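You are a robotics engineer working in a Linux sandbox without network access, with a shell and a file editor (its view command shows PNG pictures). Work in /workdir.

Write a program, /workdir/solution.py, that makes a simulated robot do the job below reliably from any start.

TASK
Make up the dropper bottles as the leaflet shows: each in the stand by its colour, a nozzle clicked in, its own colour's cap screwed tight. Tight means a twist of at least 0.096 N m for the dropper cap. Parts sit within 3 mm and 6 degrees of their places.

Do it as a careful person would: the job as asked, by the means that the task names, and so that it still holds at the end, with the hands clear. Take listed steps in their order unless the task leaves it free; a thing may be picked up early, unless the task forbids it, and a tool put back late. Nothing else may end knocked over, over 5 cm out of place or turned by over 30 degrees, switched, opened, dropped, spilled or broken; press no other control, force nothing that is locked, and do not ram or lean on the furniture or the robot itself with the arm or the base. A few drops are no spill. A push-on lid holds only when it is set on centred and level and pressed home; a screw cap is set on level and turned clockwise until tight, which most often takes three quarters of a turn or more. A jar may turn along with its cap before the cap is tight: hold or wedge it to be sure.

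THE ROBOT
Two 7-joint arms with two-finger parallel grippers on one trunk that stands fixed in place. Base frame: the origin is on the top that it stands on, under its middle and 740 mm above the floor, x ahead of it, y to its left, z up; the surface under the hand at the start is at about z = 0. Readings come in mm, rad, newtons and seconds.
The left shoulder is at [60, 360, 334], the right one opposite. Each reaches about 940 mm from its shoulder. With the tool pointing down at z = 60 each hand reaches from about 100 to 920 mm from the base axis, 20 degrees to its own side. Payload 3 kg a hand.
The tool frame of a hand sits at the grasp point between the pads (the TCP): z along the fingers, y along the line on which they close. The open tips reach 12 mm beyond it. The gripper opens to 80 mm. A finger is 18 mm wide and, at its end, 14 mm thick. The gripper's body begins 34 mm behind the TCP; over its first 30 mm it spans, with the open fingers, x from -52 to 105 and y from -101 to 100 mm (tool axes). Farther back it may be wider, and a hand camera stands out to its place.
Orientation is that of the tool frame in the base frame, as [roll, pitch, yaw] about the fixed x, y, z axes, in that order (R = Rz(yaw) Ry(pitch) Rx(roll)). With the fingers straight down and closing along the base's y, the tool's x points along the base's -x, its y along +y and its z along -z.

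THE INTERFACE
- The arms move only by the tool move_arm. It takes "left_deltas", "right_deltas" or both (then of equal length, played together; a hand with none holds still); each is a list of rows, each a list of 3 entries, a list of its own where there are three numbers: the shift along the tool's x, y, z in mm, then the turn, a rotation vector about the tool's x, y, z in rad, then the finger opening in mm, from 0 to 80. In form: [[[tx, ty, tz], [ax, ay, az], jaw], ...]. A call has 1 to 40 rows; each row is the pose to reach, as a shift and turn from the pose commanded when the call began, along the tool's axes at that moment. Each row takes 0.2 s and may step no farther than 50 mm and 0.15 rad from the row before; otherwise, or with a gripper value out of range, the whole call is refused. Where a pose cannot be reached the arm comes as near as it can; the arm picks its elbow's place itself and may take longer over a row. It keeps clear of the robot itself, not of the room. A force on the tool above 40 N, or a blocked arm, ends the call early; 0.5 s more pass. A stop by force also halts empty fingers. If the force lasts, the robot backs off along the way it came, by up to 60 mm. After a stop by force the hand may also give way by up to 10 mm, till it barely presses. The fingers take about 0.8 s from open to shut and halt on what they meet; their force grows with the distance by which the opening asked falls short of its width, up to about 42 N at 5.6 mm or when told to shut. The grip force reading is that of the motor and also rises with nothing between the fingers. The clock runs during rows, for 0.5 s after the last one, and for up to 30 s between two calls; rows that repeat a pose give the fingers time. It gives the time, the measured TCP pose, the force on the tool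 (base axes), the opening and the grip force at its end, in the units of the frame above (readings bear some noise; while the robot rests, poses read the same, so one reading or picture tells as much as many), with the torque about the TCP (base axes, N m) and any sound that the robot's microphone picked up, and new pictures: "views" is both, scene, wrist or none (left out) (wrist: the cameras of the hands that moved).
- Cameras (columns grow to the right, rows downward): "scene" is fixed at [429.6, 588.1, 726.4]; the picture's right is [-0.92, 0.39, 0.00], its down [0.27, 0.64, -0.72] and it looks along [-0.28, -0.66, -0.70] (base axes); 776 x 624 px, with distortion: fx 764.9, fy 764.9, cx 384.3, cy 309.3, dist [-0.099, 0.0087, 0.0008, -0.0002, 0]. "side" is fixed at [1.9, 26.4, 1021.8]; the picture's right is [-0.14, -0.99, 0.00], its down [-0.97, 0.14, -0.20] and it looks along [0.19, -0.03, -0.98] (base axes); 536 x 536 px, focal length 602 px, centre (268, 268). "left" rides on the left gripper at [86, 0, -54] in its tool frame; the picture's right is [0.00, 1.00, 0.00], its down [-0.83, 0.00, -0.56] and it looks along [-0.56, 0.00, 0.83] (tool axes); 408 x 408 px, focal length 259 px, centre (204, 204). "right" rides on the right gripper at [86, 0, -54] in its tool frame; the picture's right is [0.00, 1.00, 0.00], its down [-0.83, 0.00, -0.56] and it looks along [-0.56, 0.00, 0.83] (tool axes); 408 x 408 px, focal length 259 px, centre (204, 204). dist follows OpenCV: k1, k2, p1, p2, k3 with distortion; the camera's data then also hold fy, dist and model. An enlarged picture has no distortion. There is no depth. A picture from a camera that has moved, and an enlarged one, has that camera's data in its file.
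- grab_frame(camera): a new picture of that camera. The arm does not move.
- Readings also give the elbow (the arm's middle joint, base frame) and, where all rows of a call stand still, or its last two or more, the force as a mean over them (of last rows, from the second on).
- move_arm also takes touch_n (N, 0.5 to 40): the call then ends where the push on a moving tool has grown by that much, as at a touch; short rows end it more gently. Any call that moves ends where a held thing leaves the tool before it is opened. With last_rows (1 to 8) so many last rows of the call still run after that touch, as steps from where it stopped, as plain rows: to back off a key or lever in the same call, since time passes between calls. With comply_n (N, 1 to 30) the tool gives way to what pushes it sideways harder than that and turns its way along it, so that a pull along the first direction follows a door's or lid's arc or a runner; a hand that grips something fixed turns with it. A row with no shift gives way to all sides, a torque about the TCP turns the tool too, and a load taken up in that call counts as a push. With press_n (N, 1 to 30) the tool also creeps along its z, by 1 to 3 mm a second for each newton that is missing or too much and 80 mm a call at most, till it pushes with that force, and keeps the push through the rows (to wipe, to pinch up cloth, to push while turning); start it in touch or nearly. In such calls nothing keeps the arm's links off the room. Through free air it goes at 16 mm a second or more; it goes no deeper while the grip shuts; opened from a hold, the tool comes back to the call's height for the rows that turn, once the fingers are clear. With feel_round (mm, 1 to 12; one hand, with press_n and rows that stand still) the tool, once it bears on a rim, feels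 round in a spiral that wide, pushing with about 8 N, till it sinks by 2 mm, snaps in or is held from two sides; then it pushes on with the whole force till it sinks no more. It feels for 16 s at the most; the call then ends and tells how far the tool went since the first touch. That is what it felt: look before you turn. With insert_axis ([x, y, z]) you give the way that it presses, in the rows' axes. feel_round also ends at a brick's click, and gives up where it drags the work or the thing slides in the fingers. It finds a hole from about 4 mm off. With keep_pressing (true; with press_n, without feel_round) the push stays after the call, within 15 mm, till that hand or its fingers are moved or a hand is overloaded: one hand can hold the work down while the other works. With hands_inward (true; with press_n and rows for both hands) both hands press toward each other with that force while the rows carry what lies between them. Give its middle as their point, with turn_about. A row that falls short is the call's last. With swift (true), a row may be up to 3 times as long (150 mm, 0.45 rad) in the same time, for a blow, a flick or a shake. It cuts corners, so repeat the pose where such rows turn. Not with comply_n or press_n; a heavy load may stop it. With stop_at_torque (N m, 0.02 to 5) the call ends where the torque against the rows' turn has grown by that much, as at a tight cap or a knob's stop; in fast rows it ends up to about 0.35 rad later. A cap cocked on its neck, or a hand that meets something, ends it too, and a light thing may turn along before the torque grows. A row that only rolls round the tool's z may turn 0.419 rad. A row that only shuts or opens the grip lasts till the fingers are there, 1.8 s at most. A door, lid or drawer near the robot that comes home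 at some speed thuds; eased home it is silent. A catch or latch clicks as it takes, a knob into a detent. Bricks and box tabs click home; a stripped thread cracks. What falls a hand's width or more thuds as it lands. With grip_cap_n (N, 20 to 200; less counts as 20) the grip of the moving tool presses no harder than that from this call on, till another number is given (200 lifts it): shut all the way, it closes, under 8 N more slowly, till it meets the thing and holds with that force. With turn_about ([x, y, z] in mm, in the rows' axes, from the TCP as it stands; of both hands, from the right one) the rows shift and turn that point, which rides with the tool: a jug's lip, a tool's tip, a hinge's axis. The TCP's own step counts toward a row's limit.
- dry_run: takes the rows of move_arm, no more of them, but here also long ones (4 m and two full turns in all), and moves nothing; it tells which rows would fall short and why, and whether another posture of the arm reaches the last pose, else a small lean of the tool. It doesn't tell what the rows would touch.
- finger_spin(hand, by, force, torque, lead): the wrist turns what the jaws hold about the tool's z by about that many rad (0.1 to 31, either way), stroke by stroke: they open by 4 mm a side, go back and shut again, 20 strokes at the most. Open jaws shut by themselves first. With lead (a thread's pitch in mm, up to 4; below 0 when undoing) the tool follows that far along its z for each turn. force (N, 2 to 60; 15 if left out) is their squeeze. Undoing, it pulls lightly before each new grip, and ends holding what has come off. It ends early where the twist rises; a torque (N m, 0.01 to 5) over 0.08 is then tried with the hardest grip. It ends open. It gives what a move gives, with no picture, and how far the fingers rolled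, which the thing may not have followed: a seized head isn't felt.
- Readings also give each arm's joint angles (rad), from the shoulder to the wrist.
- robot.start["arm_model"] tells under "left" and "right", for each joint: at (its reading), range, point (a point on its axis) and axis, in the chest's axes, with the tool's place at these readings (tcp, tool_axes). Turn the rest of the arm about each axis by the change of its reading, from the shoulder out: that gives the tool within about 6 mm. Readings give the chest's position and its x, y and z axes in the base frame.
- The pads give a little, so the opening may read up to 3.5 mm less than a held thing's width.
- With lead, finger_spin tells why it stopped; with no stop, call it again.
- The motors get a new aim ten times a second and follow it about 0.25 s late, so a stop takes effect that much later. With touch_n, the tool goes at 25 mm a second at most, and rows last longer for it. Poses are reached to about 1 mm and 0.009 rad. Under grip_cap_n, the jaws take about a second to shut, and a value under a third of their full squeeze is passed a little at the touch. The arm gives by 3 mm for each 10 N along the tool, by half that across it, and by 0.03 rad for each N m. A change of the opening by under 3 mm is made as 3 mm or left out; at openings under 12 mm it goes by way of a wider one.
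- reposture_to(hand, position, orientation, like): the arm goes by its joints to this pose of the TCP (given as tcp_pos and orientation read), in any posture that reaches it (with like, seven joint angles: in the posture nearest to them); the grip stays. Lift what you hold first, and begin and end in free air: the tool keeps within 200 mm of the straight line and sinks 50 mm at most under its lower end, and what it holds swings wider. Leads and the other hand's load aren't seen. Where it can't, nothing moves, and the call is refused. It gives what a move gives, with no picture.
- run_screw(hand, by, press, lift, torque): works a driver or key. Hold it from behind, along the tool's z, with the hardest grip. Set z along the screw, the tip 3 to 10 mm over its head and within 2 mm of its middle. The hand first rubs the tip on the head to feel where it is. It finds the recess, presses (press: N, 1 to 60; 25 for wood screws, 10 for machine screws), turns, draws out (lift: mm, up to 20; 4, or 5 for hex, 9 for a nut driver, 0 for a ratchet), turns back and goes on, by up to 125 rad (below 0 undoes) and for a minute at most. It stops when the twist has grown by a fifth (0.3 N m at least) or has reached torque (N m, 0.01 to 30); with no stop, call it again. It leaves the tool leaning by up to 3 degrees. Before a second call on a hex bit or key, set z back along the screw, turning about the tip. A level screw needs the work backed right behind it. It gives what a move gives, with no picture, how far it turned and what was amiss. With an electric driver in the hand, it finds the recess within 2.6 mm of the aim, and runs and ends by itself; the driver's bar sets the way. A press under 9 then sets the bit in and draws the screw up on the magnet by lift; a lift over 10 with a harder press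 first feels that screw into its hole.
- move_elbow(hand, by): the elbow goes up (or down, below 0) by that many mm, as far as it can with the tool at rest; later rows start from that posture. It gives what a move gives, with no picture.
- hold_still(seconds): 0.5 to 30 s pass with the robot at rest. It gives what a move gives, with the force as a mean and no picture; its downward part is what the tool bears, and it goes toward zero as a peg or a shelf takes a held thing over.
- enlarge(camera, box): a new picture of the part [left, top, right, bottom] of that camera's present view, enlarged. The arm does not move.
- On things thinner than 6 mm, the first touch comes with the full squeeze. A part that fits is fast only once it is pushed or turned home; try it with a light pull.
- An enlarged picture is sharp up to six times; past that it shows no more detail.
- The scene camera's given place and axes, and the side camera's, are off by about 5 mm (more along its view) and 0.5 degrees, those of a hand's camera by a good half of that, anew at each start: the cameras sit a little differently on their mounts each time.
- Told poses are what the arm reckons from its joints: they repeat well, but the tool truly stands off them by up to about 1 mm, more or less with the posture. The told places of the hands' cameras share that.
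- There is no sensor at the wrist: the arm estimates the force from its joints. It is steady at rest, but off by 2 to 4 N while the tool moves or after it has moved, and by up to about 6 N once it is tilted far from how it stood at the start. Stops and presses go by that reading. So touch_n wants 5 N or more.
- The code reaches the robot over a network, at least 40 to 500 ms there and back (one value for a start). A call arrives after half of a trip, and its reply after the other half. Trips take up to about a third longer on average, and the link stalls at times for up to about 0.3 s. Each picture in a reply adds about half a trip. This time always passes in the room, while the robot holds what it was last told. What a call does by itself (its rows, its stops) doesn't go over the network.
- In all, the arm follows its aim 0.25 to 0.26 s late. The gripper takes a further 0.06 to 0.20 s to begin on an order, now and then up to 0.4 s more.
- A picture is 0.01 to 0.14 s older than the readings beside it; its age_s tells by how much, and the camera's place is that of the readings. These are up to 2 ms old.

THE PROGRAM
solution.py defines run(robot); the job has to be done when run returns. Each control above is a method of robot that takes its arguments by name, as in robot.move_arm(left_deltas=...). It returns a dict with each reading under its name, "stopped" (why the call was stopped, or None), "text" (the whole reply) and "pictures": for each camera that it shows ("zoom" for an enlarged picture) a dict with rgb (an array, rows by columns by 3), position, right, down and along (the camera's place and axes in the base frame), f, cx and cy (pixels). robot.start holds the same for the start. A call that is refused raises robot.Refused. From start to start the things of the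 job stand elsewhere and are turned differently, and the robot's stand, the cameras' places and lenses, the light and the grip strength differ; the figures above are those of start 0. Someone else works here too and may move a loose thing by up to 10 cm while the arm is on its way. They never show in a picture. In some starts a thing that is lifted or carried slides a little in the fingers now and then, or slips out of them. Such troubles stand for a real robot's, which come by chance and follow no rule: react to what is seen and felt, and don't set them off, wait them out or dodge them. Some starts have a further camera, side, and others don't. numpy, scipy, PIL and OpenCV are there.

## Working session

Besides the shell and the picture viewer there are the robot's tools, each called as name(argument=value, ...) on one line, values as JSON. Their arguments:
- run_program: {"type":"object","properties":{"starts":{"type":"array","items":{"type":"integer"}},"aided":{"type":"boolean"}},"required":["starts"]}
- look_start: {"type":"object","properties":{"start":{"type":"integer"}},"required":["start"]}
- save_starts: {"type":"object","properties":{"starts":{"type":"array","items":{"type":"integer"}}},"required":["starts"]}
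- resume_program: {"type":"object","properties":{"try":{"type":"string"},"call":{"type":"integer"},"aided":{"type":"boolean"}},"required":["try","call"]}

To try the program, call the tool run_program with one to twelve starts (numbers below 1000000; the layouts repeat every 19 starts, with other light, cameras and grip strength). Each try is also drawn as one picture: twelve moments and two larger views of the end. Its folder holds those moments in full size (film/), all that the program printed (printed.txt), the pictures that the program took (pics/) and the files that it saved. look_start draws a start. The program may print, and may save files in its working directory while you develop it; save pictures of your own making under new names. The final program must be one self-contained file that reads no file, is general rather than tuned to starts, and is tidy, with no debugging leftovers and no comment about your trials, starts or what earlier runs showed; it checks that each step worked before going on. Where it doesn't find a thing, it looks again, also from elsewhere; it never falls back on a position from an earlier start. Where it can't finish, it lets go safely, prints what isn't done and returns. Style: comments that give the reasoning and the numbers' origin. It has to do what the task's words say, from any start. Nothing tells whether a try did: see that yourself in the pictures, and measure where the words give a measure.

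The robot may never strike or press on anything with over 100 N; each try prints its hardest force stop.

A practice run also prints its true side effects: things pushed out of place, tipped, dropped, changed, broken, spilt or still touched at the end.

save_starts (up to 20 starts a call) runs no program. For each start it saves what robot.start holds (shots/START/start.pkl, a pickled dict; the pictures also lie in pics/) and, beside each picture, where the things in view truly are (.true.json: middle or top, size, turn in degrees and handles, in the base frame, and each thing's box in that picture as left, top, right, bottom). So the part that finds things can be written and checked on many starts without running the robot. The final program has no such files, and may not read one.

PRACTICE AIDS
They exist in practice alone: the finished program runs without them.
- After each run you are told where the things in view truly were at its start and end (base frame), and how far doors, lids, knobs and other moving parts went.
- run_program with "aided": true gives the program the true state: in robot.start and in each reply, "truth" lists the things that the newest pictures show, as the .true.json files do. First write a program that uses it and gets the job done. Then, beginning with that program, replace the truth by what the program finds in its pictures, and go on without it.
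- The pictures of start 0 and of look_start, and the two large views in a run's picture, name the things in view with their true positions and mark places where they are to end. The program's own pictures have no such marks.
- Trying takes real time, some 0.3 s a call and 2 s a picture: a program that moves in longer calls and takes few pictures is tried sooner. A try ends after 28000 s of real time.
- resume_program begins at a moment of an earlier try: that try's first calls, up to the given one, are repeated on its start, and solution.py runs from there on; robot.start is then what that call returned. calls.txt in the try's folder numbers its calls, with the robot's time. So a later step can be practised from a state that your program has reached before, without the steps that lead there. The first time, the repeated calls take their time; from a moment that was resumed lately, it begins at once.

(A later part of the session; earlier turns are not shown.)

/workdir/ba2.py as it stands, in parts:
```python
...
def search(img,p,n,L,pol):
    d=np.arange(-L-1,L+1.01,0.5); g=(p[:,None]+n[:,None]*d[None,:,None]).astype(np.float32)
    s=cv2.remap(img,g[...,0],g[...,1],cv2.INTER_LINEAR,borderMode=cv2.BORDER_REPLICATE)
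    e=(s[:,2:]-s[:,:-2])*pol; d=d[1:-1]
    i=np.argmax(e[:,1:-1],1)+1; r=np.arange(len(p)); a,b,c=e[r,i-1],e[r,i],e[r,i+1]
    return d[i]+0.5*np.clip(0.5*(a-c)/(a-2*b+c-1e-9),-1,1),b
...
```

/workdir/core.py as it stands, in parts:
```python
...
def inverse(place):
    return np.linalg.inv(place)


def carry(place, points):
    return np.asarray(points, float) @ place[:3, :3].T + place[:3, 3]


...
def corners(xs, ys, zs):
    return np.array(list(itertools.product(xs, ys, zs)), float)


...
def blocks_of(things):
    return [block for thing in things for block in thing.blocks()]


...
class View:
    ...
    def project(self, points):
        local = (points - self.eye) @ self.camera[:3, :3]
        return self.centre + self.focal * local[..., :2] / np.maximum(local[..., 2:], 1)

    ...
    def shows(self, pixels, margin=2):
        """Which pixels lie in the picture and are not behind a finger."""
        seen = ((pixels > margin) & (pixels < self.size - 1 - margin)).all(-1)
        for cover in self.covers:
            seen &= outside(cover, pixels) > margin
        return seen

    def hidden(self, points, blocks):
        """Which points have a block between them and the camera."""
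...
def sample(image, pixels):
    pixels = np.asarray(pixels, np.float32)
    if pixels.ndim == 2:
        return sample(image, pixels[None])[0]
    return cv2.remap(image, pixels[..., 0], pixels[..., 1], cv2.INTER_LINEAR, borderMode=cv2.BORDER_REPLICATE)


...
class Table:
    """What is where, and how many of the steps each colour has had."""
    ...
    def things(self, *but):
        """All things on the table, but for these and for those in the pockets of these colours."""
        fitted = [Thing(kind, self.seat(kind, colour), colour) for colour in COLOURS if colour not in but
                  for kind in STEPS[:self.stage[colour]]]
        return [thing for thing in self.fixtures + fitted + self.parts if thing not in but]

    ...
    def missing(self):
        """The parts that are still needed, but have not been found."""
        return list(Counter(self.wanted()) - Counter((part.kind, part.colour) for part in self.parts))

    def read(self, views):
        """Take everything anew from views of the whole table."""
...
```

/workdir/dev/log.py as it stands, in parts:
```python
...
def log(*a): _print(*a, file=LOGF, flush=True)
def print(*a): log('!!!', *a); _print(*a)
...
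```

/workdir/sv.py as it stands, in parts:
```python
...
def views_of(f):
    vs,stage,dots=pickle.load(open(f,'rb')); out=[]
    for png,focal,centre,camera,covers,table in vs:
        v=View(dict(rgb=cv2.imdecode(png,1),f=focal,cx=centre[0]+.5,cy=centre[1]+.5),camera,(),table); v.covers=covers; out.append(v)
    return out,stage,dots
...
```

```bash
cd /workdir && sed -n 1,60p runs/037_start15/log.txt | cut -c1-230; echo ......; sed -n 180,205p runs/037_start15/log.txt | cut -c1-230
```

```text
CLEAR t=0 real=0 ()
      1.3 l move_arm 3  p=[395.0, 527.8, 400.5] F=[-1.3, -2.1, -0.6] Mz=-0.11 w=79.9  
      3.0 l reposture_to   p=[339.8, 399.9, 500.2] F=[0.8, -0.3, 1.0] Mz=0.05 w=79.9  
      4.6 r move_arm 5  p=[494.0, 80.4, 399.9] F=[0.1, 0.4, -1.1] Mz=0.04 w=79.9  
      7.5 r reposture_to   p=[340.6, -399.1, 500.1] F=[-1.1, -0.5, -0.9] Mz=-0.04 w=79.9  
SURVEY t=8 real=3 ()
      8.6 l reposture_to   p=[350.0, 359.9, 399.7] F=[0.1, -2.0, 2.3] Mz=-0.26 w=79.9  
      10.1 l move_arm 1 {'grip_cap_n': 200} p=[350.0, 360.2, 399.7] F=[-1.4, -2.6, 3.2] Mz=-0.29 w=16.2  
      12.8 l move_arm 1 {'grip_cap_n': 200} p=[350.1, 360.1, 399.6] F=[-1.3, -2.6, 3.1] Mz=-0.31 w=79.9  
      15.4 l move_arm 1 {'grip_cap_n': 200} p=[350.1, 360.1, 399.6] F=[-1.4, -2.5, 3.1] Mz=-0.3 w=79.9  
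      20.3 l reposture_to   p=[349.6, 79.4, 399.3] F=[1.7, -1.7, 1.9] Mz=-0.17 w=79.9  
      21.1 l move_arm 1 {'grip_cap_n': 200} p=[349.7, 79.7, 399.5] F=[0.9, -1.4, 1.6] Mz=-0.17 w=79.9  
      26.4 l reposture_to   p=[339.9, 399.9, 500.4] F=[-1.0, -3.2, 0.0] Mz=-0.2 w=79.9  
      28.2 r reposture_to   p=[350.3, -359.6, 399.7] F=[-0.5, -0.2, 1.8] Mz=0.11 w=79.9  
      29.6 r move_arm 1 {'grip_cap_n': 200} p=[350.1, -360.3, 399.5] F=[0.2, 0.0, 2.8] Mz=-0.03 w=16.2  
      32.4 r move_arm 1 {'grip_cap_n': 200} p=[350.1, -360.3, 399.5] F=[0.1, 0.0, 2.7] Mz=-0.03 w=79.5  
      34.9 r move_arm 1 {'grip_cap_n': 200} p=[350.1, -360.3, 399.5] F=[0.1, 0.1, 2.7] Mz=-0.02 w=79.5  
      40.0 r reposture_to   p=[349.8, -79.8, 399.6] F=[-0.4, -0.1, 0.4] Mz=0.11 w=79.5  
      40.8 r move_arm 1 {'grip_cap_n': 200} p=[349.9, -80.2, 399.5] F=[-0.5, 0.0, 0.5] Mz=0.1 w=79.5  
      46.0 r reposture_to   p=[339.7, -400.2, 499.9] F=[2.5, -0.9, 0.9] Mz=-0.04 w=79.5  
   table ('red', 'yellow', 'blue') [262.7  209.38] ['nozzle [385.  87.   7.] ', 'nozzle [460.  28.   7.] ', 'red cap [428. -89.  13.] ', 'blue cap [ 180. -108.   12.] ', 'nozzle [ 97. 127.   6.] ', 'yellow cap [110. -22.  12.] ', 
TAKE t=46 real=60 nozzle at [459.66  28.46   6.6 ] axis [ 0.14  0.95 -0.27] leans=False right move open=45 cost=3.7
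      59.6 r reposture_to   p=[440.6, 30.8, 102.6] F=[-0.4, 0.8, 1.3] Mz=-0.07 w=79.5  
      60.8 r move_arm 1 {'grip_cap_n': 200} p=[440.6, 30.7, 102.7] F=[-0.3, 0.7, 1.4] Mz=-0.05 w=45.5  
      62.8 r move_arm 1 {'touch_n': 10.0} p=[440.6, 30.8, 103.6] F=[0.8, -0.2, 1.2] Mz=0.01 w=45.5  
   measure_resting nozzle #1 match=1.00 fits=1 d=[-0.84  2.09  0.01] w=[ 0.   -0.   -0.02] at=[457.33  21.51   9.13]
      66.8 r move_arm 3 {'touch_n': 10.0} p=[448.4, 31.6, 59.3] F=[-0.3, 1.3, 1.5] Mz=0.11 w=45.5  
   measure_resting nozzle #2 match=1.00 fits=1 d=[ 0.28 -0.18 -0.5 ] w=[ 0. -0.  0.] at=[457.62  21.33   8.62]
      70.0 r move_arm 2 {'touch_n': 10.0} p=[455.2, 30.9, 29.4] F=[0.7, -0.5, 0.1] Mz=0.07 w=45.5  
   measure_resting nozzle #3 match=0.96 fits=1 d=[ 0.26 -0.15 -0.37] w=[ 0.   -0.   -0.01] at=[457.82  21.18   8.22]
      72.3 r move_arm 1 {'touch_n': 10.0} p=[456.1, 30.5, 24.8] F=[0.5, 2.3, 1.2] Mz=-0.03 w=45.5  
      74.3 r move_arm 1  p=[456.4, 30.2, 24.6] F=[-0.7, 2.2, 1.4] Mz=0.04 w=45.5  
      76.4 r move_arm 1 {'touch_n': 10.0} p=[457.7, 29.2, 14.4] F=[-0.4, -0.6, 1.3] Mz=0.13 w=45.5  
      78.5 r move_arm 1  p=[457.8, 30.4, 14.6] F=[-0.2, -0.8, 1.5] Mz=0.14 w=45.5  
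      81.2 r move_arm 1 {'grip_cap_n': 20.0} p=[457.8, 30.3, 14.5] F=[-0.2, -0.7, 1.5] Mz=0.13 w=32.0  
   close right nozzle w=32.0 
      83.6 r move_arm 3  p=[457.5, 30.1, 54.7] F=[-0.6, 1.5, 1.1] Mz=-0.08 w=32.0  
PUT_DOWN t=85 real=78 right
      86.2 r reposture_to   p=[457.2, 29.3, 130.0] F=[0.8, 1.2, 1.0] Mz=-0.15 w=32.0  
      88.8 r reposture_to   p=[458.9, -18.1, 132.3] F=[0.1, 1.7, 2.4] Mz=0.08 w=21.1 DQ=3.79 ['heard: thud', 'stopped (right hand): the held thing left the tool; the commanded pose is now the measured one']
!!! the right arm was stopped: stopped (right hand): the held thing left the tool; the commanded pose is now the measured one; looking again
CLEAR t=89 real=81 ()
PUT_DOWN t=89 real=81 right
   X right reposture_to the nozzle slipped out of the right hand
!!! the nozzle slipped out of the right hand; looking again
CLEAR t=95 real=84 ()
      100.0 r reposture_to   p=[339.8, -399.8, 500.0] F=[0.5, 1.0, -0.1] Mz=0.06 w=0.0  
SURVEY t=100 real=86 ()
      101.3 l reposture_to   p=[350.0, 359.5, 399.7] F=[2.3, -1.3, 2.0] Mz=-0.03 w=79.9  
      102.1 l move_arm 1 {'grip_cap_n': 200} p=[349.9, 359.6, 399.7] F=[0.3, -1.1, 2.0] Mz=-0.13 w=79.9  
      107.0 l reposture_to   p=[349.4, 79.7, 399.3] F=[0.5, -2.9, 2.2] Mz=-0.3 w=79.9  
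      107.8 l move_arm 1 {'grip_cap_n': 200} p=[350.2, 79.7, 400.1] F=[-0.6, -1.9, 2.5] Mz=-0.31 w=79.9  
      112.8 l reposture_to   p=[339.9, 400.1, 500.5] F=[1.8, -2.8, 0.9] Mz=-0.22 w=79.9  
      114.0 r reposture_to   p=[349.7, -359.4, 399.6] F=[0.4, 0.4, 1.0] Mz=0.14 w=0.0  
      115.6 r move_arm 1 {'grip_cap_n': 200} p=[349.7, -359.7, 399.8] F=[0.4, 1.1, 0.4] Mz=0.1 w=79.9  
      120.7 r reposture_to   p=[349.5, -79.5, 399.8] F=[-2.1, -0.1, 0.4] Mz=0.0 w=79.9  
      121.6 r move_arm 1 {'grip_cap_n': 200} p=[349.6, -79.8, 399.9] F=[-2.0, 0.1, 0.5] Mz=0.0 w=79.9  
      126.8 r reposture_to   p=[339.7, -400.2, 500.0] F=[0.2, 0.8, 0.5] Mz=0.03 w=79.9  
   table ('red', 'yellow', 'blue') [262.53 209.73] ['yellow cap [110. -22.  12.] ', 'red cap [428. -89.  13.] ', 'nozzle [385.  87.   7.] ', 'nozzle [ 97. 127.   6.] ', 'blue bottle [281. 375.  39.] ', 'nozzle [ 501. -112.    7.] 
TAKE t=127 real=121 nozzle at [ 97.05 127.44   5.91] axis [-0.94  0.22 -0.27] leans=False right move open=31 cost=1.8
......
      362.6 r move_arm 1 {'grip_cap_n': 200} p=[385.9, 334.5, 140.1] F=[0.4, 0.7, -0.1] Mz=0.06 w=45.9  
      364.6 r move_arm 1 {'touch_n': 10.0} p=[386.7, 334.2, 139.6] F=[1.2, -0.6, 2.0] Mz=-0.11 w=45.9  
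   measure_resting bottle #22 match=0.78 fits=1 d=[-0.68  2.15  0.01] w=[ 0.    0.   -0.01] at=[385.89 336.23  -0.34]
      368.5 r move_arm 3 {'touch_n': 10.0} p=[384.9, 336.4, 94.0] F=[0.3, 1.1, 0.5] Mz=0.22 w=45.9  
   measure_resting bottle #23 match=0.81 fits=1 d=[-0.21  0.33 -0.21] w=[ 0.01  0.01 -0.  ] at=[385.46 336.88  -0.55]
      371.9 r move_arm 2 {'touch_n': 10.0} p=[385.3, 336.5, 66.0] F=[1.5, 1.2, -0.5] Mz=0.01 w=45.9  
   measure_resting bottle #24 match=0.80 fits=1 d=[-0.1   0.   -0.22] w=[ 0.  0. -0.] at=[385.29 336.99  -0.77]
      374.2 r move_arm 1 {'touch_n': 10.0} p=[385.3, 337.0, 58.9] F=[-0.2, 0.2, 0.3] Mz=0.18 w=45.9  
      376.3 r move_arm 1 {'touch_n': 10.0} p=[385.7, 337.0, 48.9] F=[-0.8, -0.8, 1.6] Mz=0.06 w=45.9  
      379.1 r move_arm 1 {'grip_cap_n': 20.0} p=[385.7, 337.0, 49.0] F=[-0.4, -1.1, 1.2] Mz=0.03 w=33.0  
   close right yellow bottle w=33.0 
      381.5 r move_arm 3  p=[385.9, 336.4, 88.9] F=[-0.5, 1.4, -1.0] Mz=-0.14 w=25.4  ['stopped in row 3 (right hand): the held thing left the tool; the commanded pose is now the measured one']
!!! the right arm was stopped: stopped in row 3 (right hand): the held thing left the tool; the commanded pose is now the measured one; looking again
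CLEAR t=382 real=282 ()
PUT_DOWN t=382 real=282 right
      386.6 r move_arm 20  p=[416.4, 358.2, 88.7] F=[0.3, 0.4, 1.7] Mz=0.05 w=16.5  
      387.8 r move_arm 3  p=[420.3, 359.8, 90.0] F=[-0.6, 1.4, -0.3] Mz=0.04 w=16.5  
LOWER t=388 real=287 right
      389.2 r move_arm 11 {'touch_n': 8} p=[420.3, 360.2, 88.3] F=[0.5, 2.2, -1.5] Mz=0.06 w=16.5  ["stopped in row 4 (right hand): the force on the tool changed by as much as was asked; the commanded pose now lies on the row's li
   -> 38.161748680617876
      391.5 r move_arm 1 {'grip_cap_n': 200} p=[420.2, 360.2, 88.3] F=[0.4, 2.2, -0.9] Mz=0.06 w=26.4  
      394.8 r move_arm 7  p=[420.3, 359.7, 178.2] F=[0.4, 0.8, 1.1] Mz=-0.11 w=26.4  
   measure_resting bottle #25 match=0.78 fits=1 d=[-0.55 -3.23  0.05] w=[-0.01 -0.    0.02] at=[419.65 356.89   0.19]
      400.0 r reposture_to   p=[340.3, -400.5, 500.3] F=[0.9, -1.2, 0.9] Mz=-0.03 w=26.4  
SURVEY t=400 real=292 ()
      401.1 l reposture_to   p=[349.9, 359.7, 399.7] F=[0.1, -3.5, 2.3] Mz=-0.29 w=25.1  
```

```bash
cd /workdir && sed -n 72,106p runs/037_start16/log.txt | cut -c1-210; echo ......; sed -n 128,160p runs/037_start16/log.txt | cut -c1-210
```

```text
   measure_seat stand #10 match=0.82 fits=1 d=[-0.53  0.5   0.  ] w=[ 0.  0. -0.] at=[230.8  80.8   0. ]
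      175.3 r move_arm 3 {'touch_n': 10.0} p=[240.1, 80.5, 82.4] F=[0.3, -0.2, -0.1] Mz=-0.08 w=32.8  
LOWER t=177 real=133 right
      179.0 r move_arm 8 {'touch_n': 8} p=[239.8, 80.6, 52.7] F=[0.0, 1.0, 1.5] Mz=-0.07 w=32.8  
      181.3 r move_arm 1  p=[239.8, 80.5, 52.7] F=[0.1, 1.2, 1.5] Mz=-0.05 w=32.8  
   -> -2.3333641858141974
      182.5 r move_arm 1 {'grip_cap_n': 200} p=[239.8, 80.4, 52.6] F=[0.1, 0.7, 1.2] Mz=-0.06 w=42.8  
      185.7 r move_arm 5  p=[239.3, 79.7, 125.0] F=[-0.4, -0.9, -0.1] Mz=-0.15 w=42.8  
   look_at_seat neck #11 match=0.95 fits=2 d=[ 0.48 -1.44  0.53] w=[0. 0. 0.] at=[240.23  80.36   4.43]
TAKE t=187 real=142 blue bottle at [232.43 330.81  38.31] axis [0. 0. 1.] leans=False right fit open=46 cost=1.5
      192.7 r reposture_to   p=[251.8, 342.5, 136.1] F=[0.6, -1.3, -0.5] Mz=-0.13 w=42.8 DQ=0.06 
      194.2 r move_arm 1 {'grip_cap_n': 200} p=[251.7, 342.7, 136.5] F=[1.2, -0.9, -1.0] Mz=-0.16 w=46.1  
      196.6 r move_arm 1 {'touch_n': 10.0} p=[251.5, 341.5, 136.4] F=[1.3, -0.5, -0.1] Mz=-0.16 w=46.1  
   measure_resting bottle #12 match=0.72 fits=1 d=[ 0.02 -0.07  0.22] w=[-0.  0.  0.] at=[232.34 330.65  -0.42]
      201.2 r move_arm 3 {'touch_n': 10.0} p=[242.9, 337.0, 93.6] F=[0.1, -0.7, 0.0] Mz=-0.17 w=46.1  
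   measure_resting bottle #13 match=0.66 fits=1 d=[0.68 0.31 0.32] w=[0. 0. 0.] at=[232.93 330.98  -0.11]
      204.9 r move_arm 2 {'touch_n': 10.0} p=[235.9, 333.0, 65.0] F=[1.2, -0.5, 0.8] Mz=0.01 w=46.1  
   measure_resting bottle #14 match=0.61 fits=1 d=[ 0.   -0.03 -0.28] w=[-0.  0.  0.] at=[232.89 330.93  -0.38]
      207.8 r move_arm 1 {'touch_n': 10.0} p=[235.9, 332.2, 59.5] F=[1.0, 0.0, 0.7] Mz=0.14 w=46.1  
      210.2 r move_arm 1  p=[235.9, 332.2, 59.6] F=[0.9, 0.0, 0.9] Mz=0.11 w=46.1  
      212.7 r move_arm 1 {'touch_n': 10.0} p=[233.1, 331.1, 49.1] F=[-0.6, -0.1, 0.7] Mz=-0.01 w=46.1  
      215.8 r move_arm 1 {'grip_cap_n': 20.0} p=[233.2, 331.2, 49.5] F=[-0.5, -0.2, 0.8] Mz=-0.03 w=33.1  
   close right blue bottle w=33.1 
      218.5 r move_arm 3  p=[232.7, 331.1, 89.5] F=[-0.1, -0.4, -1.0] Mz=-0.05 w=33.1  
PUT_IN t=220 real=158 right blue
      222.1 r move_arm 10  p=[233.5, 331.9, 135.0] F=[0.2, -0.4, -1.8] Mz=-0.19 w=25.6  ['stopped in row 6 (right hand): the held thing left the tool; the commanded pose is now the measured one']
!!! the right arm was stopped: stopped in row 6 (right hand): the held thing left the tool; the commanded pose is now the measured one; looking again
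CLEAR t=222 real=160 ()
PUT_DOWN t=222 real=160 right
   X right move_arm the blue bottle slipped out of the right hand
!!! the blue bottle slipped out of the right hand; looking again
CLEAR t=227 real=163 ()
      228.6 r reposture_to   p=[290.9, 354.7, 130.3] F=[1.2, 0.1, -1.3] Mz=-0.06 w=0.0  
      232.3 r reposture_to   p=[339.8, -400.6, 500.0] F=[0.5, 0.4, -0.6] Mz=-0.17 w=0.0  
SURVEY t=232 real=165 ()
......
      296.3 r move_arm 1 {'grip_cap_n': 200} p=[259.5, 350.7, 109.2] F=[0.1, -0.2, -1.3] Mz=-0.04 w=46.1  
      298.6 r move_arm 1 {'touch_n': 10.0} p=[260.3, 351.5, 109.0] F=[1.1, -0.3, -0.4] Mz=-0.03 w=46.1  
   measure_resting bottle #15 match=0.59 fits=1 d=[1.62 0.56 0.24] w=[ 0.    0.   -0.02] at=[246.47 340.39  15.81]
      303.1 r move_arm 3 {'touch_n': 10.0} p=[261.3, 351.1, 64.9] F=[-0.9, 0.5, 0.5] Mz=-0.07 w=46.1  
   measure_resting bottle #16 match=0.54 fits=1 d=[-0.45 -0.34  0.58] w=[ 0.  0. -0.] at=[246.01 340.07  16.42]
      306.9 r move_arm 2 {'touch_n': 10.0} p=[261.4, 351.9, 36.6] F=[0.5, -0.6, 0.4] Mz=-0.06 w=46.1  
   measure_resting bottle #17 match=0.54 fits=1 d=[-0.79 -0.36  0.62] w=[-0.  0.  0.] at=[245.27 339.63  17.1 ]
      309.8 r move_arm 1 {'touch_n': 10.0} p=[260.1, 351.7, 31.4] F=[0.7, 0.1, -0.1] Mz=-0.11 w=46.1  
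      312.1 r move_arm 1  p=[260.0, 350.6, 31.4] F=[0.5, 0.1, -1.0] Mz=-0.18 w=46.1  
      314.4 r move_arm 1  p=[261.3, 351.5, 31.2] F=[0.0, -0.2, -1.1] Mz=-0.15 w=46.1  
      316.7 r move_arm 1  p=[261.2, 351.5, 31.1] F=[-0.1, -0.1, -1.2] Mz=-0.13 w=46.1  
      319.0 r move_arm 1  p=[259.9, 351.2, 31.1] F=[0.6, 0.4, -0.6] Mz=-0.14 w=46.1  
      320.2 r move_arm 1 {'touch_n': 10.0} p=[260.8, 350.4, 21.1] F=[0.0, 0.1, 0.5] Mz=-0.02 w=46.1  
      322.4 r move_arm 1  p=[260.8, 351.2, 20.7] F=[-0.2, 0.5, 0.4] Mz=0.05 w=46.1  
      325.8 r move_arm 1 {'grip_cap_n': 20.0} p=[260.7, 351.2, 20.8] F=[-0.3, 0.4, 0.7] Mz=0.06 w=33.1  
   close right blue bottle w=33.1 
      328.5 r move_arm 3  p=[260.3, 350.7, 60.9] F=[0.0, -0.7, -1.3] Mz=-0.05 w=33.1  
HAND_OVER t=330 real=225 right blue
   X right reposture_to the right arm refuses: it found no way there; nothing moved
      331.6 r reposture_to   p=[261.2, 349.4, 89.1] F=[-0.2, -0.8, -0.9] Mz=-0.14 w=33.1  
   X right reposture_to the right arm refuses: it found no way there; nothing moved
      334.8 r move_arm 9  p=[261.1, 349.9, 128.8] F=[0.6, -0.6, -2.5] Mz=0.07 w=33.1  
   X right reposture_to the right arm refuses: it found no way there; nothing moved
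   X right reposture_to the right arm refuses: it found no way there; nothing moved
      337.7 r reposture_to   p=[277.7, 295.4, 133.2] F=[0.4, -0.1, -1.3] Mz=-0.11 w=33.1  
      339.7 r reposture_to   p=[311.2, 238.8, 140.6] F=[0.7, -0.7, -0.4] Mz=-0.32 w=22.0 DQ=0.11 ['heard: thud', 'stopped (right hand): the held thing left the tool; the commanded pose is now the measured one']
!!! the right arm was stopped: stopped (right hand): the held thing left the tool; the commanded pose is now the measured one; looking again
CLEAR t=340 real=235 ()
PUT_DOWN t=340 real=235 right
   X right reposture_to the blue bottle slipped out of the right hand
!!! the blue bottle slipped out of the right hand; looking again
CLEAR t=343 real=236 ()
      346.5 r reposture_to   p=[339.7, -400.4, 500.4] F=[1.3, 0.2, -0.2] Mz=-0.05 w=0.0  
```

```bash
cd /workdir && grep -h END runs/037_*/log.txt; python - <<'E'
import re,glob
for d in sorted(glob.glob('runs/03[3-7]_*')):
    try: L=open(d+'/log.txt').read().split('\n')
    except: continue
    mode=None; out=[]
    for i,l in enumerate(L):
        if l.startswith(('PUT_IN','HAND_OVER','TAKE')): mode=l.split()[0]
        if 'measure_held' in l and mode=='PUT_IN':
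            m=re.search(r'held (\w+) #\d+ match=(\S+) fits=(\d+) d=\[(.*?)\] w=\[(.*?)\]',l)
            out.append(f"{m[1][0]} {m[2][1:]} {','.join(f'{float(x):.1f}' for x in m[4].split())} w{float(m[5].split()[1]):.2f}")
        if l.startswith('PRESS'):
            j=i+1
            while not L[j].startswith('   ->') and j<len(L)-1: j+=1
            out[-1]+=' SNAP' if any('snap' in x for x in L[i:j]) else ' nosnap'
    if out: print(d[5:], ' | '.join(out))
E
```

```text
END 1184.0531289577484
END 1267.579443693161
END 1089.573004245758
END 2738.813920021057
END 1570.6590032577515
END 1152.3111741542816
037_start12 b .85 -1.2,-0.1,1.7 w0.02 | b .78 -0.6,-0.0,1.1 w-0.00 | b .81 -1.2,-0.1,1.1 w0.01 | b .83 -0.1,0.0,0.0 w0.00 | n .00 -0.8,-0.0,1.1 w0.01 SNAP | n .93 -1.1,-0.0,1.0 w-0.01 SNAP | n .99 -0.7,-0.0,0.7 w0.01 SNAP | c .91 0.8,-0.0,-0.3 w-0.02 | c .96 0.1,-0.1,-0.5 w0.01 | c .99 1.0,-0.1,-0.9 w-0.01
037_start13 b .79 -1.3,-0.1,2.2 w0.02 | b .73 -0.9,0.1,6.4 w0.01 | b .79 -0.1,-0.0,-0.2 w-0.01 | b .83 -0.5,-0.0,0.4 w0.00 | b .76 0.4,0.0,-0.4 w-0.01 | b .82 -1.1,-0.1,1.6 w0.02 | b .84 0.1,-0.1,-0.3 w0.00 | n .00 -0.5,-0.0,-0.1 w0.01 SNAP | n .92 -0.8,-0.0,5.9 w0.00 SNAP | n .00 -0.1,0.0,0.3 w0.01 SNAP | c .93 0.8,-0.2,-0.8 w-0.03 | c .91 0.7,-0.0,-0.6 w-0.03 | c .80 -0.5,0.0,-0.1 w0.01
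037_start14 b .80 -0.6,0.0,1.4 w0.01 | b .85 -1.1,-0.1,1.6 w0.02 | b .89 -0.1,-0.2,0.6 w-0.01 | b .91 0.1,-0.0,0.1 w0.01 | b .90 0.4,0.0,-0.1 w0.01 | n .00 -0.9,0.0,0.8 w0.00 SNAP | n .00 -0.4,0.0,1.1 w-0.01 SNAP | n .71 -2.4,0.3,1.4 w-0.25 nosnap | n .74 -1.8,0.1,-0.9 w-0.00 nosnap | n .69 -3.3,-0.4,2.7 w-0.00 nosnap
037_start15 b .70 -0.8,-0.1,2.6 w0.08 | b .70 -1.4,0.2,4.9 w-0.08 | b .78 1.1,-0.1,-1.4 w-0.02 | b .83 -1.5,-0.0,1.4 w0.02
037_start16 b .81 -1.4,-0.0,1.1 w0.01
037_start17 b .83 -0.0,-0.1,0.6 w-0.01 | b .79 -0.1,0.1,0.0 w0.01 | b .86 -0.3,-0.1,0.2 w0.00 | b .76 -0.5,-0.0,1.0 w-0.00 | n .97 -0.5,-0.1,1.1 w0.01 SNAP | n .00 -1.2,-0.0,0.7 w0.00 SNAP | n .00 -0.4,-0.0,1.1 w0.00 SNAP | c .99 -0.1,0.0,0.9 w0.00 | c .87 0.3,-0.0,-0.2 w-0.02 | c .97 1.0,0.1,-1.0 w-0.03
```

```bash
cd /workdir && python - <<'E'
import re,glob
for d in sorted(glob.glob('runs/037_*')):
    L=open(d+'/log.txt').read().split('\n')
    print(d); on=False
    for i,l in enumerate(L):
        if l.startswith('TAKE'): on='bottle' in l; 
        if not on: continue
        if l.startswith('TAKE') and 'start15' not in d: print('  ',re.sub(r' t=.*real=\d+','',l)[:20],l.split('False')[-1])
        if 'start15' in d and not ('held' in l or l.startswith('   -> ')): continue
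        if 'measure_held' in l: print('     H',l.split('match=')[1].split(' at=')[0])
        if 'measure_seat' in l: print('     S',l.split('match=')[1].split(' w=')[0], l.split(' at=')[1])
        if 'feel' in l: print('     feel', l.split(' p=')[1][:150])
        if l.startswith('   -> '): print('     ',l[:12], L[i-1].split(' p=')[-1][:60])
        if 'look_at_seat' in l: print('     L',l.split(' at=')[1])
E
```

```text
runs/037_start12
   TAKE blue bottle at   right fit open=46 cost=0.3
     H 0.85 fits=1 d=[-1.25 -0.11  1.71] w=[ 0.01  0.02 -0.  ]
     S 0.88 fits=1 d=[-1.22 -0.75  0.  ] [256.95 140.24   0.  ]
         -> -1.987 [195.6, 126.7, 53.7] F=[0.8, 0.3, -1.1] Mz=0.21 w=33.0  ["st
     L [195.37 126.29   4.21]
   TAKE red bottle at [  right fit open=46 cost=0.3
     H 0.78 fits=1 d=[-0.55 -0.03  1.12] w=[ 0.01 -0.   -0.  ]
     S 0.84 fits=1 d=[ 0.2  -0.05  0.  ] [257.15 140.19   0.  ]
         -> -1.320 [321.0, 136.1, 53.7] F=[0.6, 1.3, 1.0] Mz=0.02 w=33.0  ["sto
     L [320.02 136.52   4.34]
   TAKE yellow bottle a  right fit open=46 cost=0.4
     H 0.81 fits=1 d=[-1.21 -0.07  1.09] w=[0.   0.01 0.  ]
     S 0.82 fits=1 d=[-0.21  0.21  0.  ] [256.94 140.4    0.  ]
         -> 15.427 [258.8, 132.0, 70.6] F=[0.2, 0.2, -1.4] Mz=0.13 w=33.0  ["st
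     H 0.83 fits=1 d=[-0.11  0.02  0.02] w=[-0.  0. -0.]
     S 0.82 fits=1 d=[-0.01  0.13  0.  ] [256.93 140.53   0.  ]
         -> -2.283 [258.9, 131.7, 52.7] F=[0.8, 1.5, -0.4] Mz=0.08 w=33.0  
     L [259.38 131.16   4.22]
runs/037_start13
   TAKE red bottle at [  right fit open=46 cost=0.3
     H 0.79 fits=1 d=[-1.32 -0.09  2.22] w=[-0.01  0.02  0.01]
     S 0.87 fits=1 d=[-0.51  0.    0.  ] [347.95   9.79   0.  ]
         -> -1.793 [409.3, -4.5, 54.3] F=[-0.5, 0.5, 0.7] Mz=0.11 w=32.9  
     L [409.39  -5.03   4.49]
   TAKE blue bottle at   right fit open=46 cost=0.3
     H 0.73 fits=8 d=[-0.88  0.1   6.36] w=[ 0.    0.01 -0.01]
     S 0.81 fits=1 d=[-1.06  0.04  0.  ] [346.89   9.83   0.  ]
         -> 17.349 [283.5, 7.0, 76.7] F=[-0.2, -1.2, 0.0] Mz=0.07 w=32.8  ["sto
     H 0.79 fits=1 d=[-0.05 -0.03 -0.21] w=[-0.   -0.01  0.  ]
     S 0.82 fits=1 d=[ 0.01 -0.27  0.  ] [346.9    9.56   0.  ]
         -> 16.151 [283.4, 6.7, 76.5] F=[1.1, -0.9, -0.5] Mz=0.13 w=32.8  ["sto
     H 0.83 fits=1 d=[-0.48 -0.    0.42] w=[-0.  0.  0.]
     S 0.82 fits=1 d=[-0.04  0.22  0.  ] [346.85   9.78   0.  ]
     feel [283.3, 7.2, 76.7] F=[0.8, -0.7, 0.2] Mz=0.11 w=32.8  ['stops so far: 1, the hardest at 40 N', 'stopped in row 5 (right hand): the force on the tool p
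         -> 15.738 [283.2, 7.0, 76.2] F=[0.2, -0.3, -0.6] Mz=0.03 w=32.8  ['sto
     H 0.76 fits=1 d=[ 0.37  0.01 -0.4 ] w=[-0.   -0.01 -0.  ]
     S 0.84 fits=1 d=[0.28 0.23 0.  ] [347.14  10.     0.  ]
     feel [283.5, 7.5, 58.7] F=[0.9, 0.1, -0.2] Mz=0.03 w=32.8  ['stops so far: 2, the hardest at 40 N', 'stopped in row 10 (right hand): the force on the tool 
         -> -1.474 [283.6, 6.7, 58.6] F=[1.0, 0.0, 0.9] Mz=0.05 w=32.8  ['stops
     L [281.64   6.93   1.04]
     L [282.21   6.91   1.12]
     L [284.16   6.72   4.14]
   TAKE yellow bottle a  right fit open=46 cost=0.8
     H 0.82 fits=1 d=[-1.12 -0.09  1.58] w=[-0.01  0.02  0.  ]
     S 0.78 fits=1 d=[-0.97  0.15  0.  ] [347.61  10.42   0.  ]
         -> 15.745 [345.9, 1.7, 71.2] F=[0.1, -1.2, -0.8] Mz=0.03 w=33.0  ['sto
     H 0.84 fits=1 d=[ 0.07 -0.05 -0.29] w=[-0.  0.  0.]
     S 0.78 fits=1 d=[ 0.24 -0.26  0.  ] [347.85  10.16   0.  ]
         -> -1.956 [345.7, 1.6, 53.2] F=[-0.4, -0.5, 0.8] Mz=0.06 w=33.0  ['sto
     L [345.31   1.03   4.67]
runs/037_start14
   TAKE blue bottle at   right fit open=46 cost=0.3
     H 0.80 fits=1 d=[-0.62  0.    1.45] w=[ 0.    0.01 -0.  ]
     S 0.88 fits=1 d=[-0.79 -0.12  0.  ] [261.93 -42.68   0.  ]
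         -> -1.945 [317.5, -74.7, 53.4] F=[0.1, -0.7, 1.2] Mz=0.08 w=33.0  ["st
     L [317.14 -73.92   4.37]
   TAKE red bottle at [  right fit open=46 cost=1.1
     H 0.85 fits=1 d=[-1.07 -0.08  1.56] w=[-0.    0.02  0.  ]
     S 0.86 fits=1 d=[-0.82 -0.13  0.  ] [261.11 -42.81   0.  ]
         -> -2.033 [217.6, 3.4, 53.4] F=[0.3, -0.1, 0.4] Mz=0.14 w=33.0  ["stop
     L [216.62   4.23   3.05]
   TAKE yellow bottle a  left fit open=46 cost=3.8
   TAKE yellow bottle a  left fit open=29 cost=6.1
     H 0.89 fits=1 d=[-0.11 -0.16  0.59] w=[ 0.   -0.01  0.  ]
     S 0.80 fits=1 d=[-0.12 -0.87  0.  ] [260.99 -43.68   0.  ]
         -> 20.108 [266.7, -37.0, 100.6] F=[1.1, 1.5, 0.3] Mz=0.14 w=17.1  ["st
     H 0.91 fits=1 d=[ 0.11 -0.01  0.11] w=[0.   0.01 0.  ]
     S 0.80 fits=1 d=[ 0.18 -0.22  0.  ] [261.17 -43.9    0.  ]
         -> 19.993 [267.3, -36.1, 100.4] F=[0.0, 0.6, 0.0] Mz=0.06 w=17.1  ["st
     H 0.90 fits=1 d=[ 0.44  0.03 -0.14] w=[ 0.    0.01 -0.  ]
     S 0.87 fits=1 d=[0.1  0.06 0.  ] [261.27 -43.84   0.  ]
     feel [267.5, -36.7, 81.6] F=[0.3, 0.5, 1.1] Mz=-0.07 w=17.1  ['the left tool went since the first touch: [-0.1, 0.0, -18.3]', 'stopped in row 10 (left hand
         -> 1.0276 [267.2, -36.3, 81.5] F=[0.5, -0.6, -1.4] Mz=-0.12 w=17.1  ["
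     L [267.85 -34.42   4.54]
runs/037_start15
     H 0.70 fits=1 d=[-0.82 -0.12  2.59] w=[0.   0.08 0.01]
         -> 19.715 [201.7, 191.6, 75.9] F=[0.7, 0.0, 0.4] Mz=0.09 w=33.0  ["sto
     H 0.70 fits=8 d=[-1.36  0.16  4.88] w=[-0.   -0.08  0.01]
         -> 15.539 [201.4, 191.7, 76.1] F=[0.6, -0.2, 0.4] Mz=0.06 w=33.0  ["st
     H 0.78 fits=1 d=[ 1.06 -0.1  -1.37] w=[ 0.   -0.02 -0.  ]
     feel [201.2, 189.8, 57.0] F=[-1.1, 0.0, 1.5] Mz=0.0 w=33.0  ['the right tool went since the first touch: [0.7, -1.6, -18.5]', 'stopped in row 10 (right han
         -> -3.106 [200.2, 190.8, 56.9] F=[-1.4, -0.1, 0.4] Mz=-0.04 w=33.0  
         -> 38.161 [420.3, 360.2, 88.3] F=[0.5, 2.2, -1.5] Mz=0.06 w=16.5  ["st
     H 0.83 fits=1 d=[-1.51 -0.01  1.43] w=[0.   0.02 0.  ]
         -> -1.901 [262.1, 201.6, 53.4] F=[-2.2, 2.7, 1.6] Mz=0.11 w=33.0  
runs/037_start16
   TAKE yellow bottle a  right fit open=46 cost=0.3
     H 0.81 fits=1 d=[-1.36 -0.02  1.15] w=[-0.    0.01  0.  ]
     S 0.82 fits=1 d=[-0.53  0.5   0.  ] [230.8  80.8   0. ]
         -> -2.333 [239.8, 80.5, 52.7] F=[0.1, 1.2, 1.5] Mz=-0.05 w=32.8  
     L [240.23  80.36   4.43]
   TAKE blue bottle at   right fit open=46 cost=1.5
   TAKE blue bottle at   right give open=46 cost=0.3
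runs/037_start17
   TAKE red bottle at [  right fit open=46 cost=0.3
     H 0.83 fits=1 d=[-0.   -0.06  0.63] w=[-0.   -0.01  0.  ]
     S 0.66 fits=1 d=[0.42 0.02 0.  ] [247.51  81.51   0.  ]
         -> 18.470 [312.1, 90.7, 73.0] F=[-0.9, -0.2, 1.5] Mz=0.06 w=33.1  ["st
     H 0.79 fits=1 d=[-0.11  0.05  0.02] w=[0.   0.01 0.  ]
     S 0.71 fits=1 d=[-0.31 -0.12  0.  ] [247.2   81.39   0.  ]
         -> -0.250 [311.0, 89.7, 54.3] F=[-0.3, -0.2, 1.5] Mz=0.08 w=33.1  ["st
     L [310.09  89.25   4.98]
   TAKE blue bottle at   right fit open=46 cost=0.3
     H 0.86 fits=1 d=[-0.27 -0.06  0.21] w=[0. 0. 0.]
     S 0.80 fits=1 d=[-1.04 -0.35  0.  ] [246.16  81.04   0.  ]
         -> -0.607 [187.4, 55.7, 53.5] F=[-0.3, 0.5, 2.0] Mz=0.01 w=33.1  ["sto
     L [187.55  55.55   4.89]
   TAKE yellow bottle a  right fit open=46 cost=0.2
     H 0.76 fits=1 d=[-0.45 -0.01  1.03] w=[-0. -0.  0.]
     S 0.67 fits=1 d=[0.8 0.5 0. ] [246.96  81.53   0.  ]
         -> -0.827 [248.8, 73.1, 54.1] F=[0.1, -0.5, 1.5] Mz=0.05 w=33.1  ["sto
     L [247.7   72.21   4.89]
```

```bash
cd /workdir && cat sv.py && cat > /tmp/a.py <<'E'
from sv import *
vs,stage,dots=views_of('runs/037_start14/survey3.pkl')
T=Table(); T.stage=stage; T.dots=dots; T.read(vs)
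print(T.stand.place[:3,3], T.missing(), len(vs))
P=np.array([253,-8,32.])
print('local',carry(inverse(T.stand.place),P))
ims=[]
for v in vs:
    px=v.project(P)
    if not v.shows(px[None])[0]: continue
    top=carry(T.stand.place, corners(np.arange(-100,101,4),np.arange(-40,41,4),[26]))
    ok=v.shows(v.project(top))&~v.hidden(top,blocks_of(T.things(T.stand)))
    L=sample(v.light,v.project(top[ok]))
    print(px.round(), 'stand light',np.percentile(L,[10,50,90]).round(2),'g',np.median(sample(v.green,v.project(top[ok]))).round(3),'w',np.median(sample(v.warm,v.project(top[ok]))).round(3),'| noz',[float(sample(c,px[None])[0].round(3)) for c in (v.light,v.green,v.warm)],'table',np.round(v.table,3), 'med',np.median(v.light).round(2))
E
PYTHONPATH=.:$PYTHONPATH python /tmp/a.py
```

```text
import pickle,glob,numpy as np,cv2,time
from core import *
from layouts import truth
np.set_printoptions(precision=2,suppress=True,linewidth=170)
def load(s):
    f=sorted(glob.glob(f'/workdir/runs/*_start{s}/survey.pkl'))[-1]
    vs=[View(p,c,cov) for _,p,c,cov in pickle.load(open(f,'rb'))]
    for v in vs:
        px=v.project(corners(np.arange(150,400,10),np.arange(-450,451,10),[0])); px=px[v.shows(px)]
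        v.table=[np.median(sample(c,px)) for c in (v.green,v.warm)]
    return vs
def tr(s,name): return [t for t in truth(s) if name in t['name']]
def views_of(f):
    vs,stage,dots=pickle.load(open(f,'rb')); out=[]
    for png,focal,centre,camera,covers,table in vs:
        v=View(dict(rgb=cv2.imdecode(png,1),f=focal,cx=centre[0]+.5,cy=centre[1]+.5),camera,(),table); v.covers=covers; out.append(v)
    return out,stage,dots
def crops(vs,p,r,f=lambda v:v.rgb[...,::-1],size=200):
    ims=[]
    for v in vs:
        c=v.project(np.array(p,float)); h=r*v.scale(np.array(p,float)); M=np.array([[size/2/h,0,0],[0,size/2/h,0]]); M[:,2]=size/2-c*size/2/h
        im=f(v)
        if im.ndim==2: im=cv2.merge([(np.clip(im,0,1)*255).astype(np.uint8)]*3)
        ims.append(cv2.warpAffine(np.ascontiguousarray(im),M,(size,size)))
    return np.hstack(ims)
[263.03 -43.15   0.  ] [('nozzle', None)] 8
local [-29.34  21.8   32.  ]
[463. 402.] stand light [4.28 4.8  4.9 ] g -0.024 w 0.005 | noz [5.0970001220703125, -0.023000000044703484, -0.03999999910593033] table [ 0.06 -0.14] med 4.83
[1200.  494.] stand light [4.44 5.08 5.2 ] g -0.032 w 0.064 | noz [5.298999786376953, 0.0560000017285347, 0.3799999952316284] table [ 0.05 -0.06] med 5.03
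[731. 409.] stand light [4.5  4.99 5.1 ] g -0.031 w 0.063 | noz [5.367000102996826, -0.026000000536441803, 0.027000000700354576] table [ 0.05 -0.06] med 5.0
[210. 390.] stand light [4.29 4.81 4.93] g -0.026 w 0.004 | noz [5.107999801635742, -0.026000000536441803, -0.03400000184774399] table [ 0.06 -0.14] med 4.87
[660. 541.] stand light [4.29 4.77 4.88] g -0.024 w 0.003 | noz [5.059999942779541, -0.023000000044703484, -0.04500000178813934] table [ 0.06 -0.14] med 4.81
[980. 393.] stand light [4.41 5.03 5.12] g -0.03 w 0.063 | noz [4.946000099182129, -0.03700000047683716, 0.02800000086426735] table [ 0.05 -0.06] med 4.97
[529. 550.] stand light [4.71 5.1  5.21] g -0.032 w 0.065 | noz [5.415999889373779, -0.03400000184774399, 0.014000000432133675] table [ 0.05 -0.06] med 5.12
```

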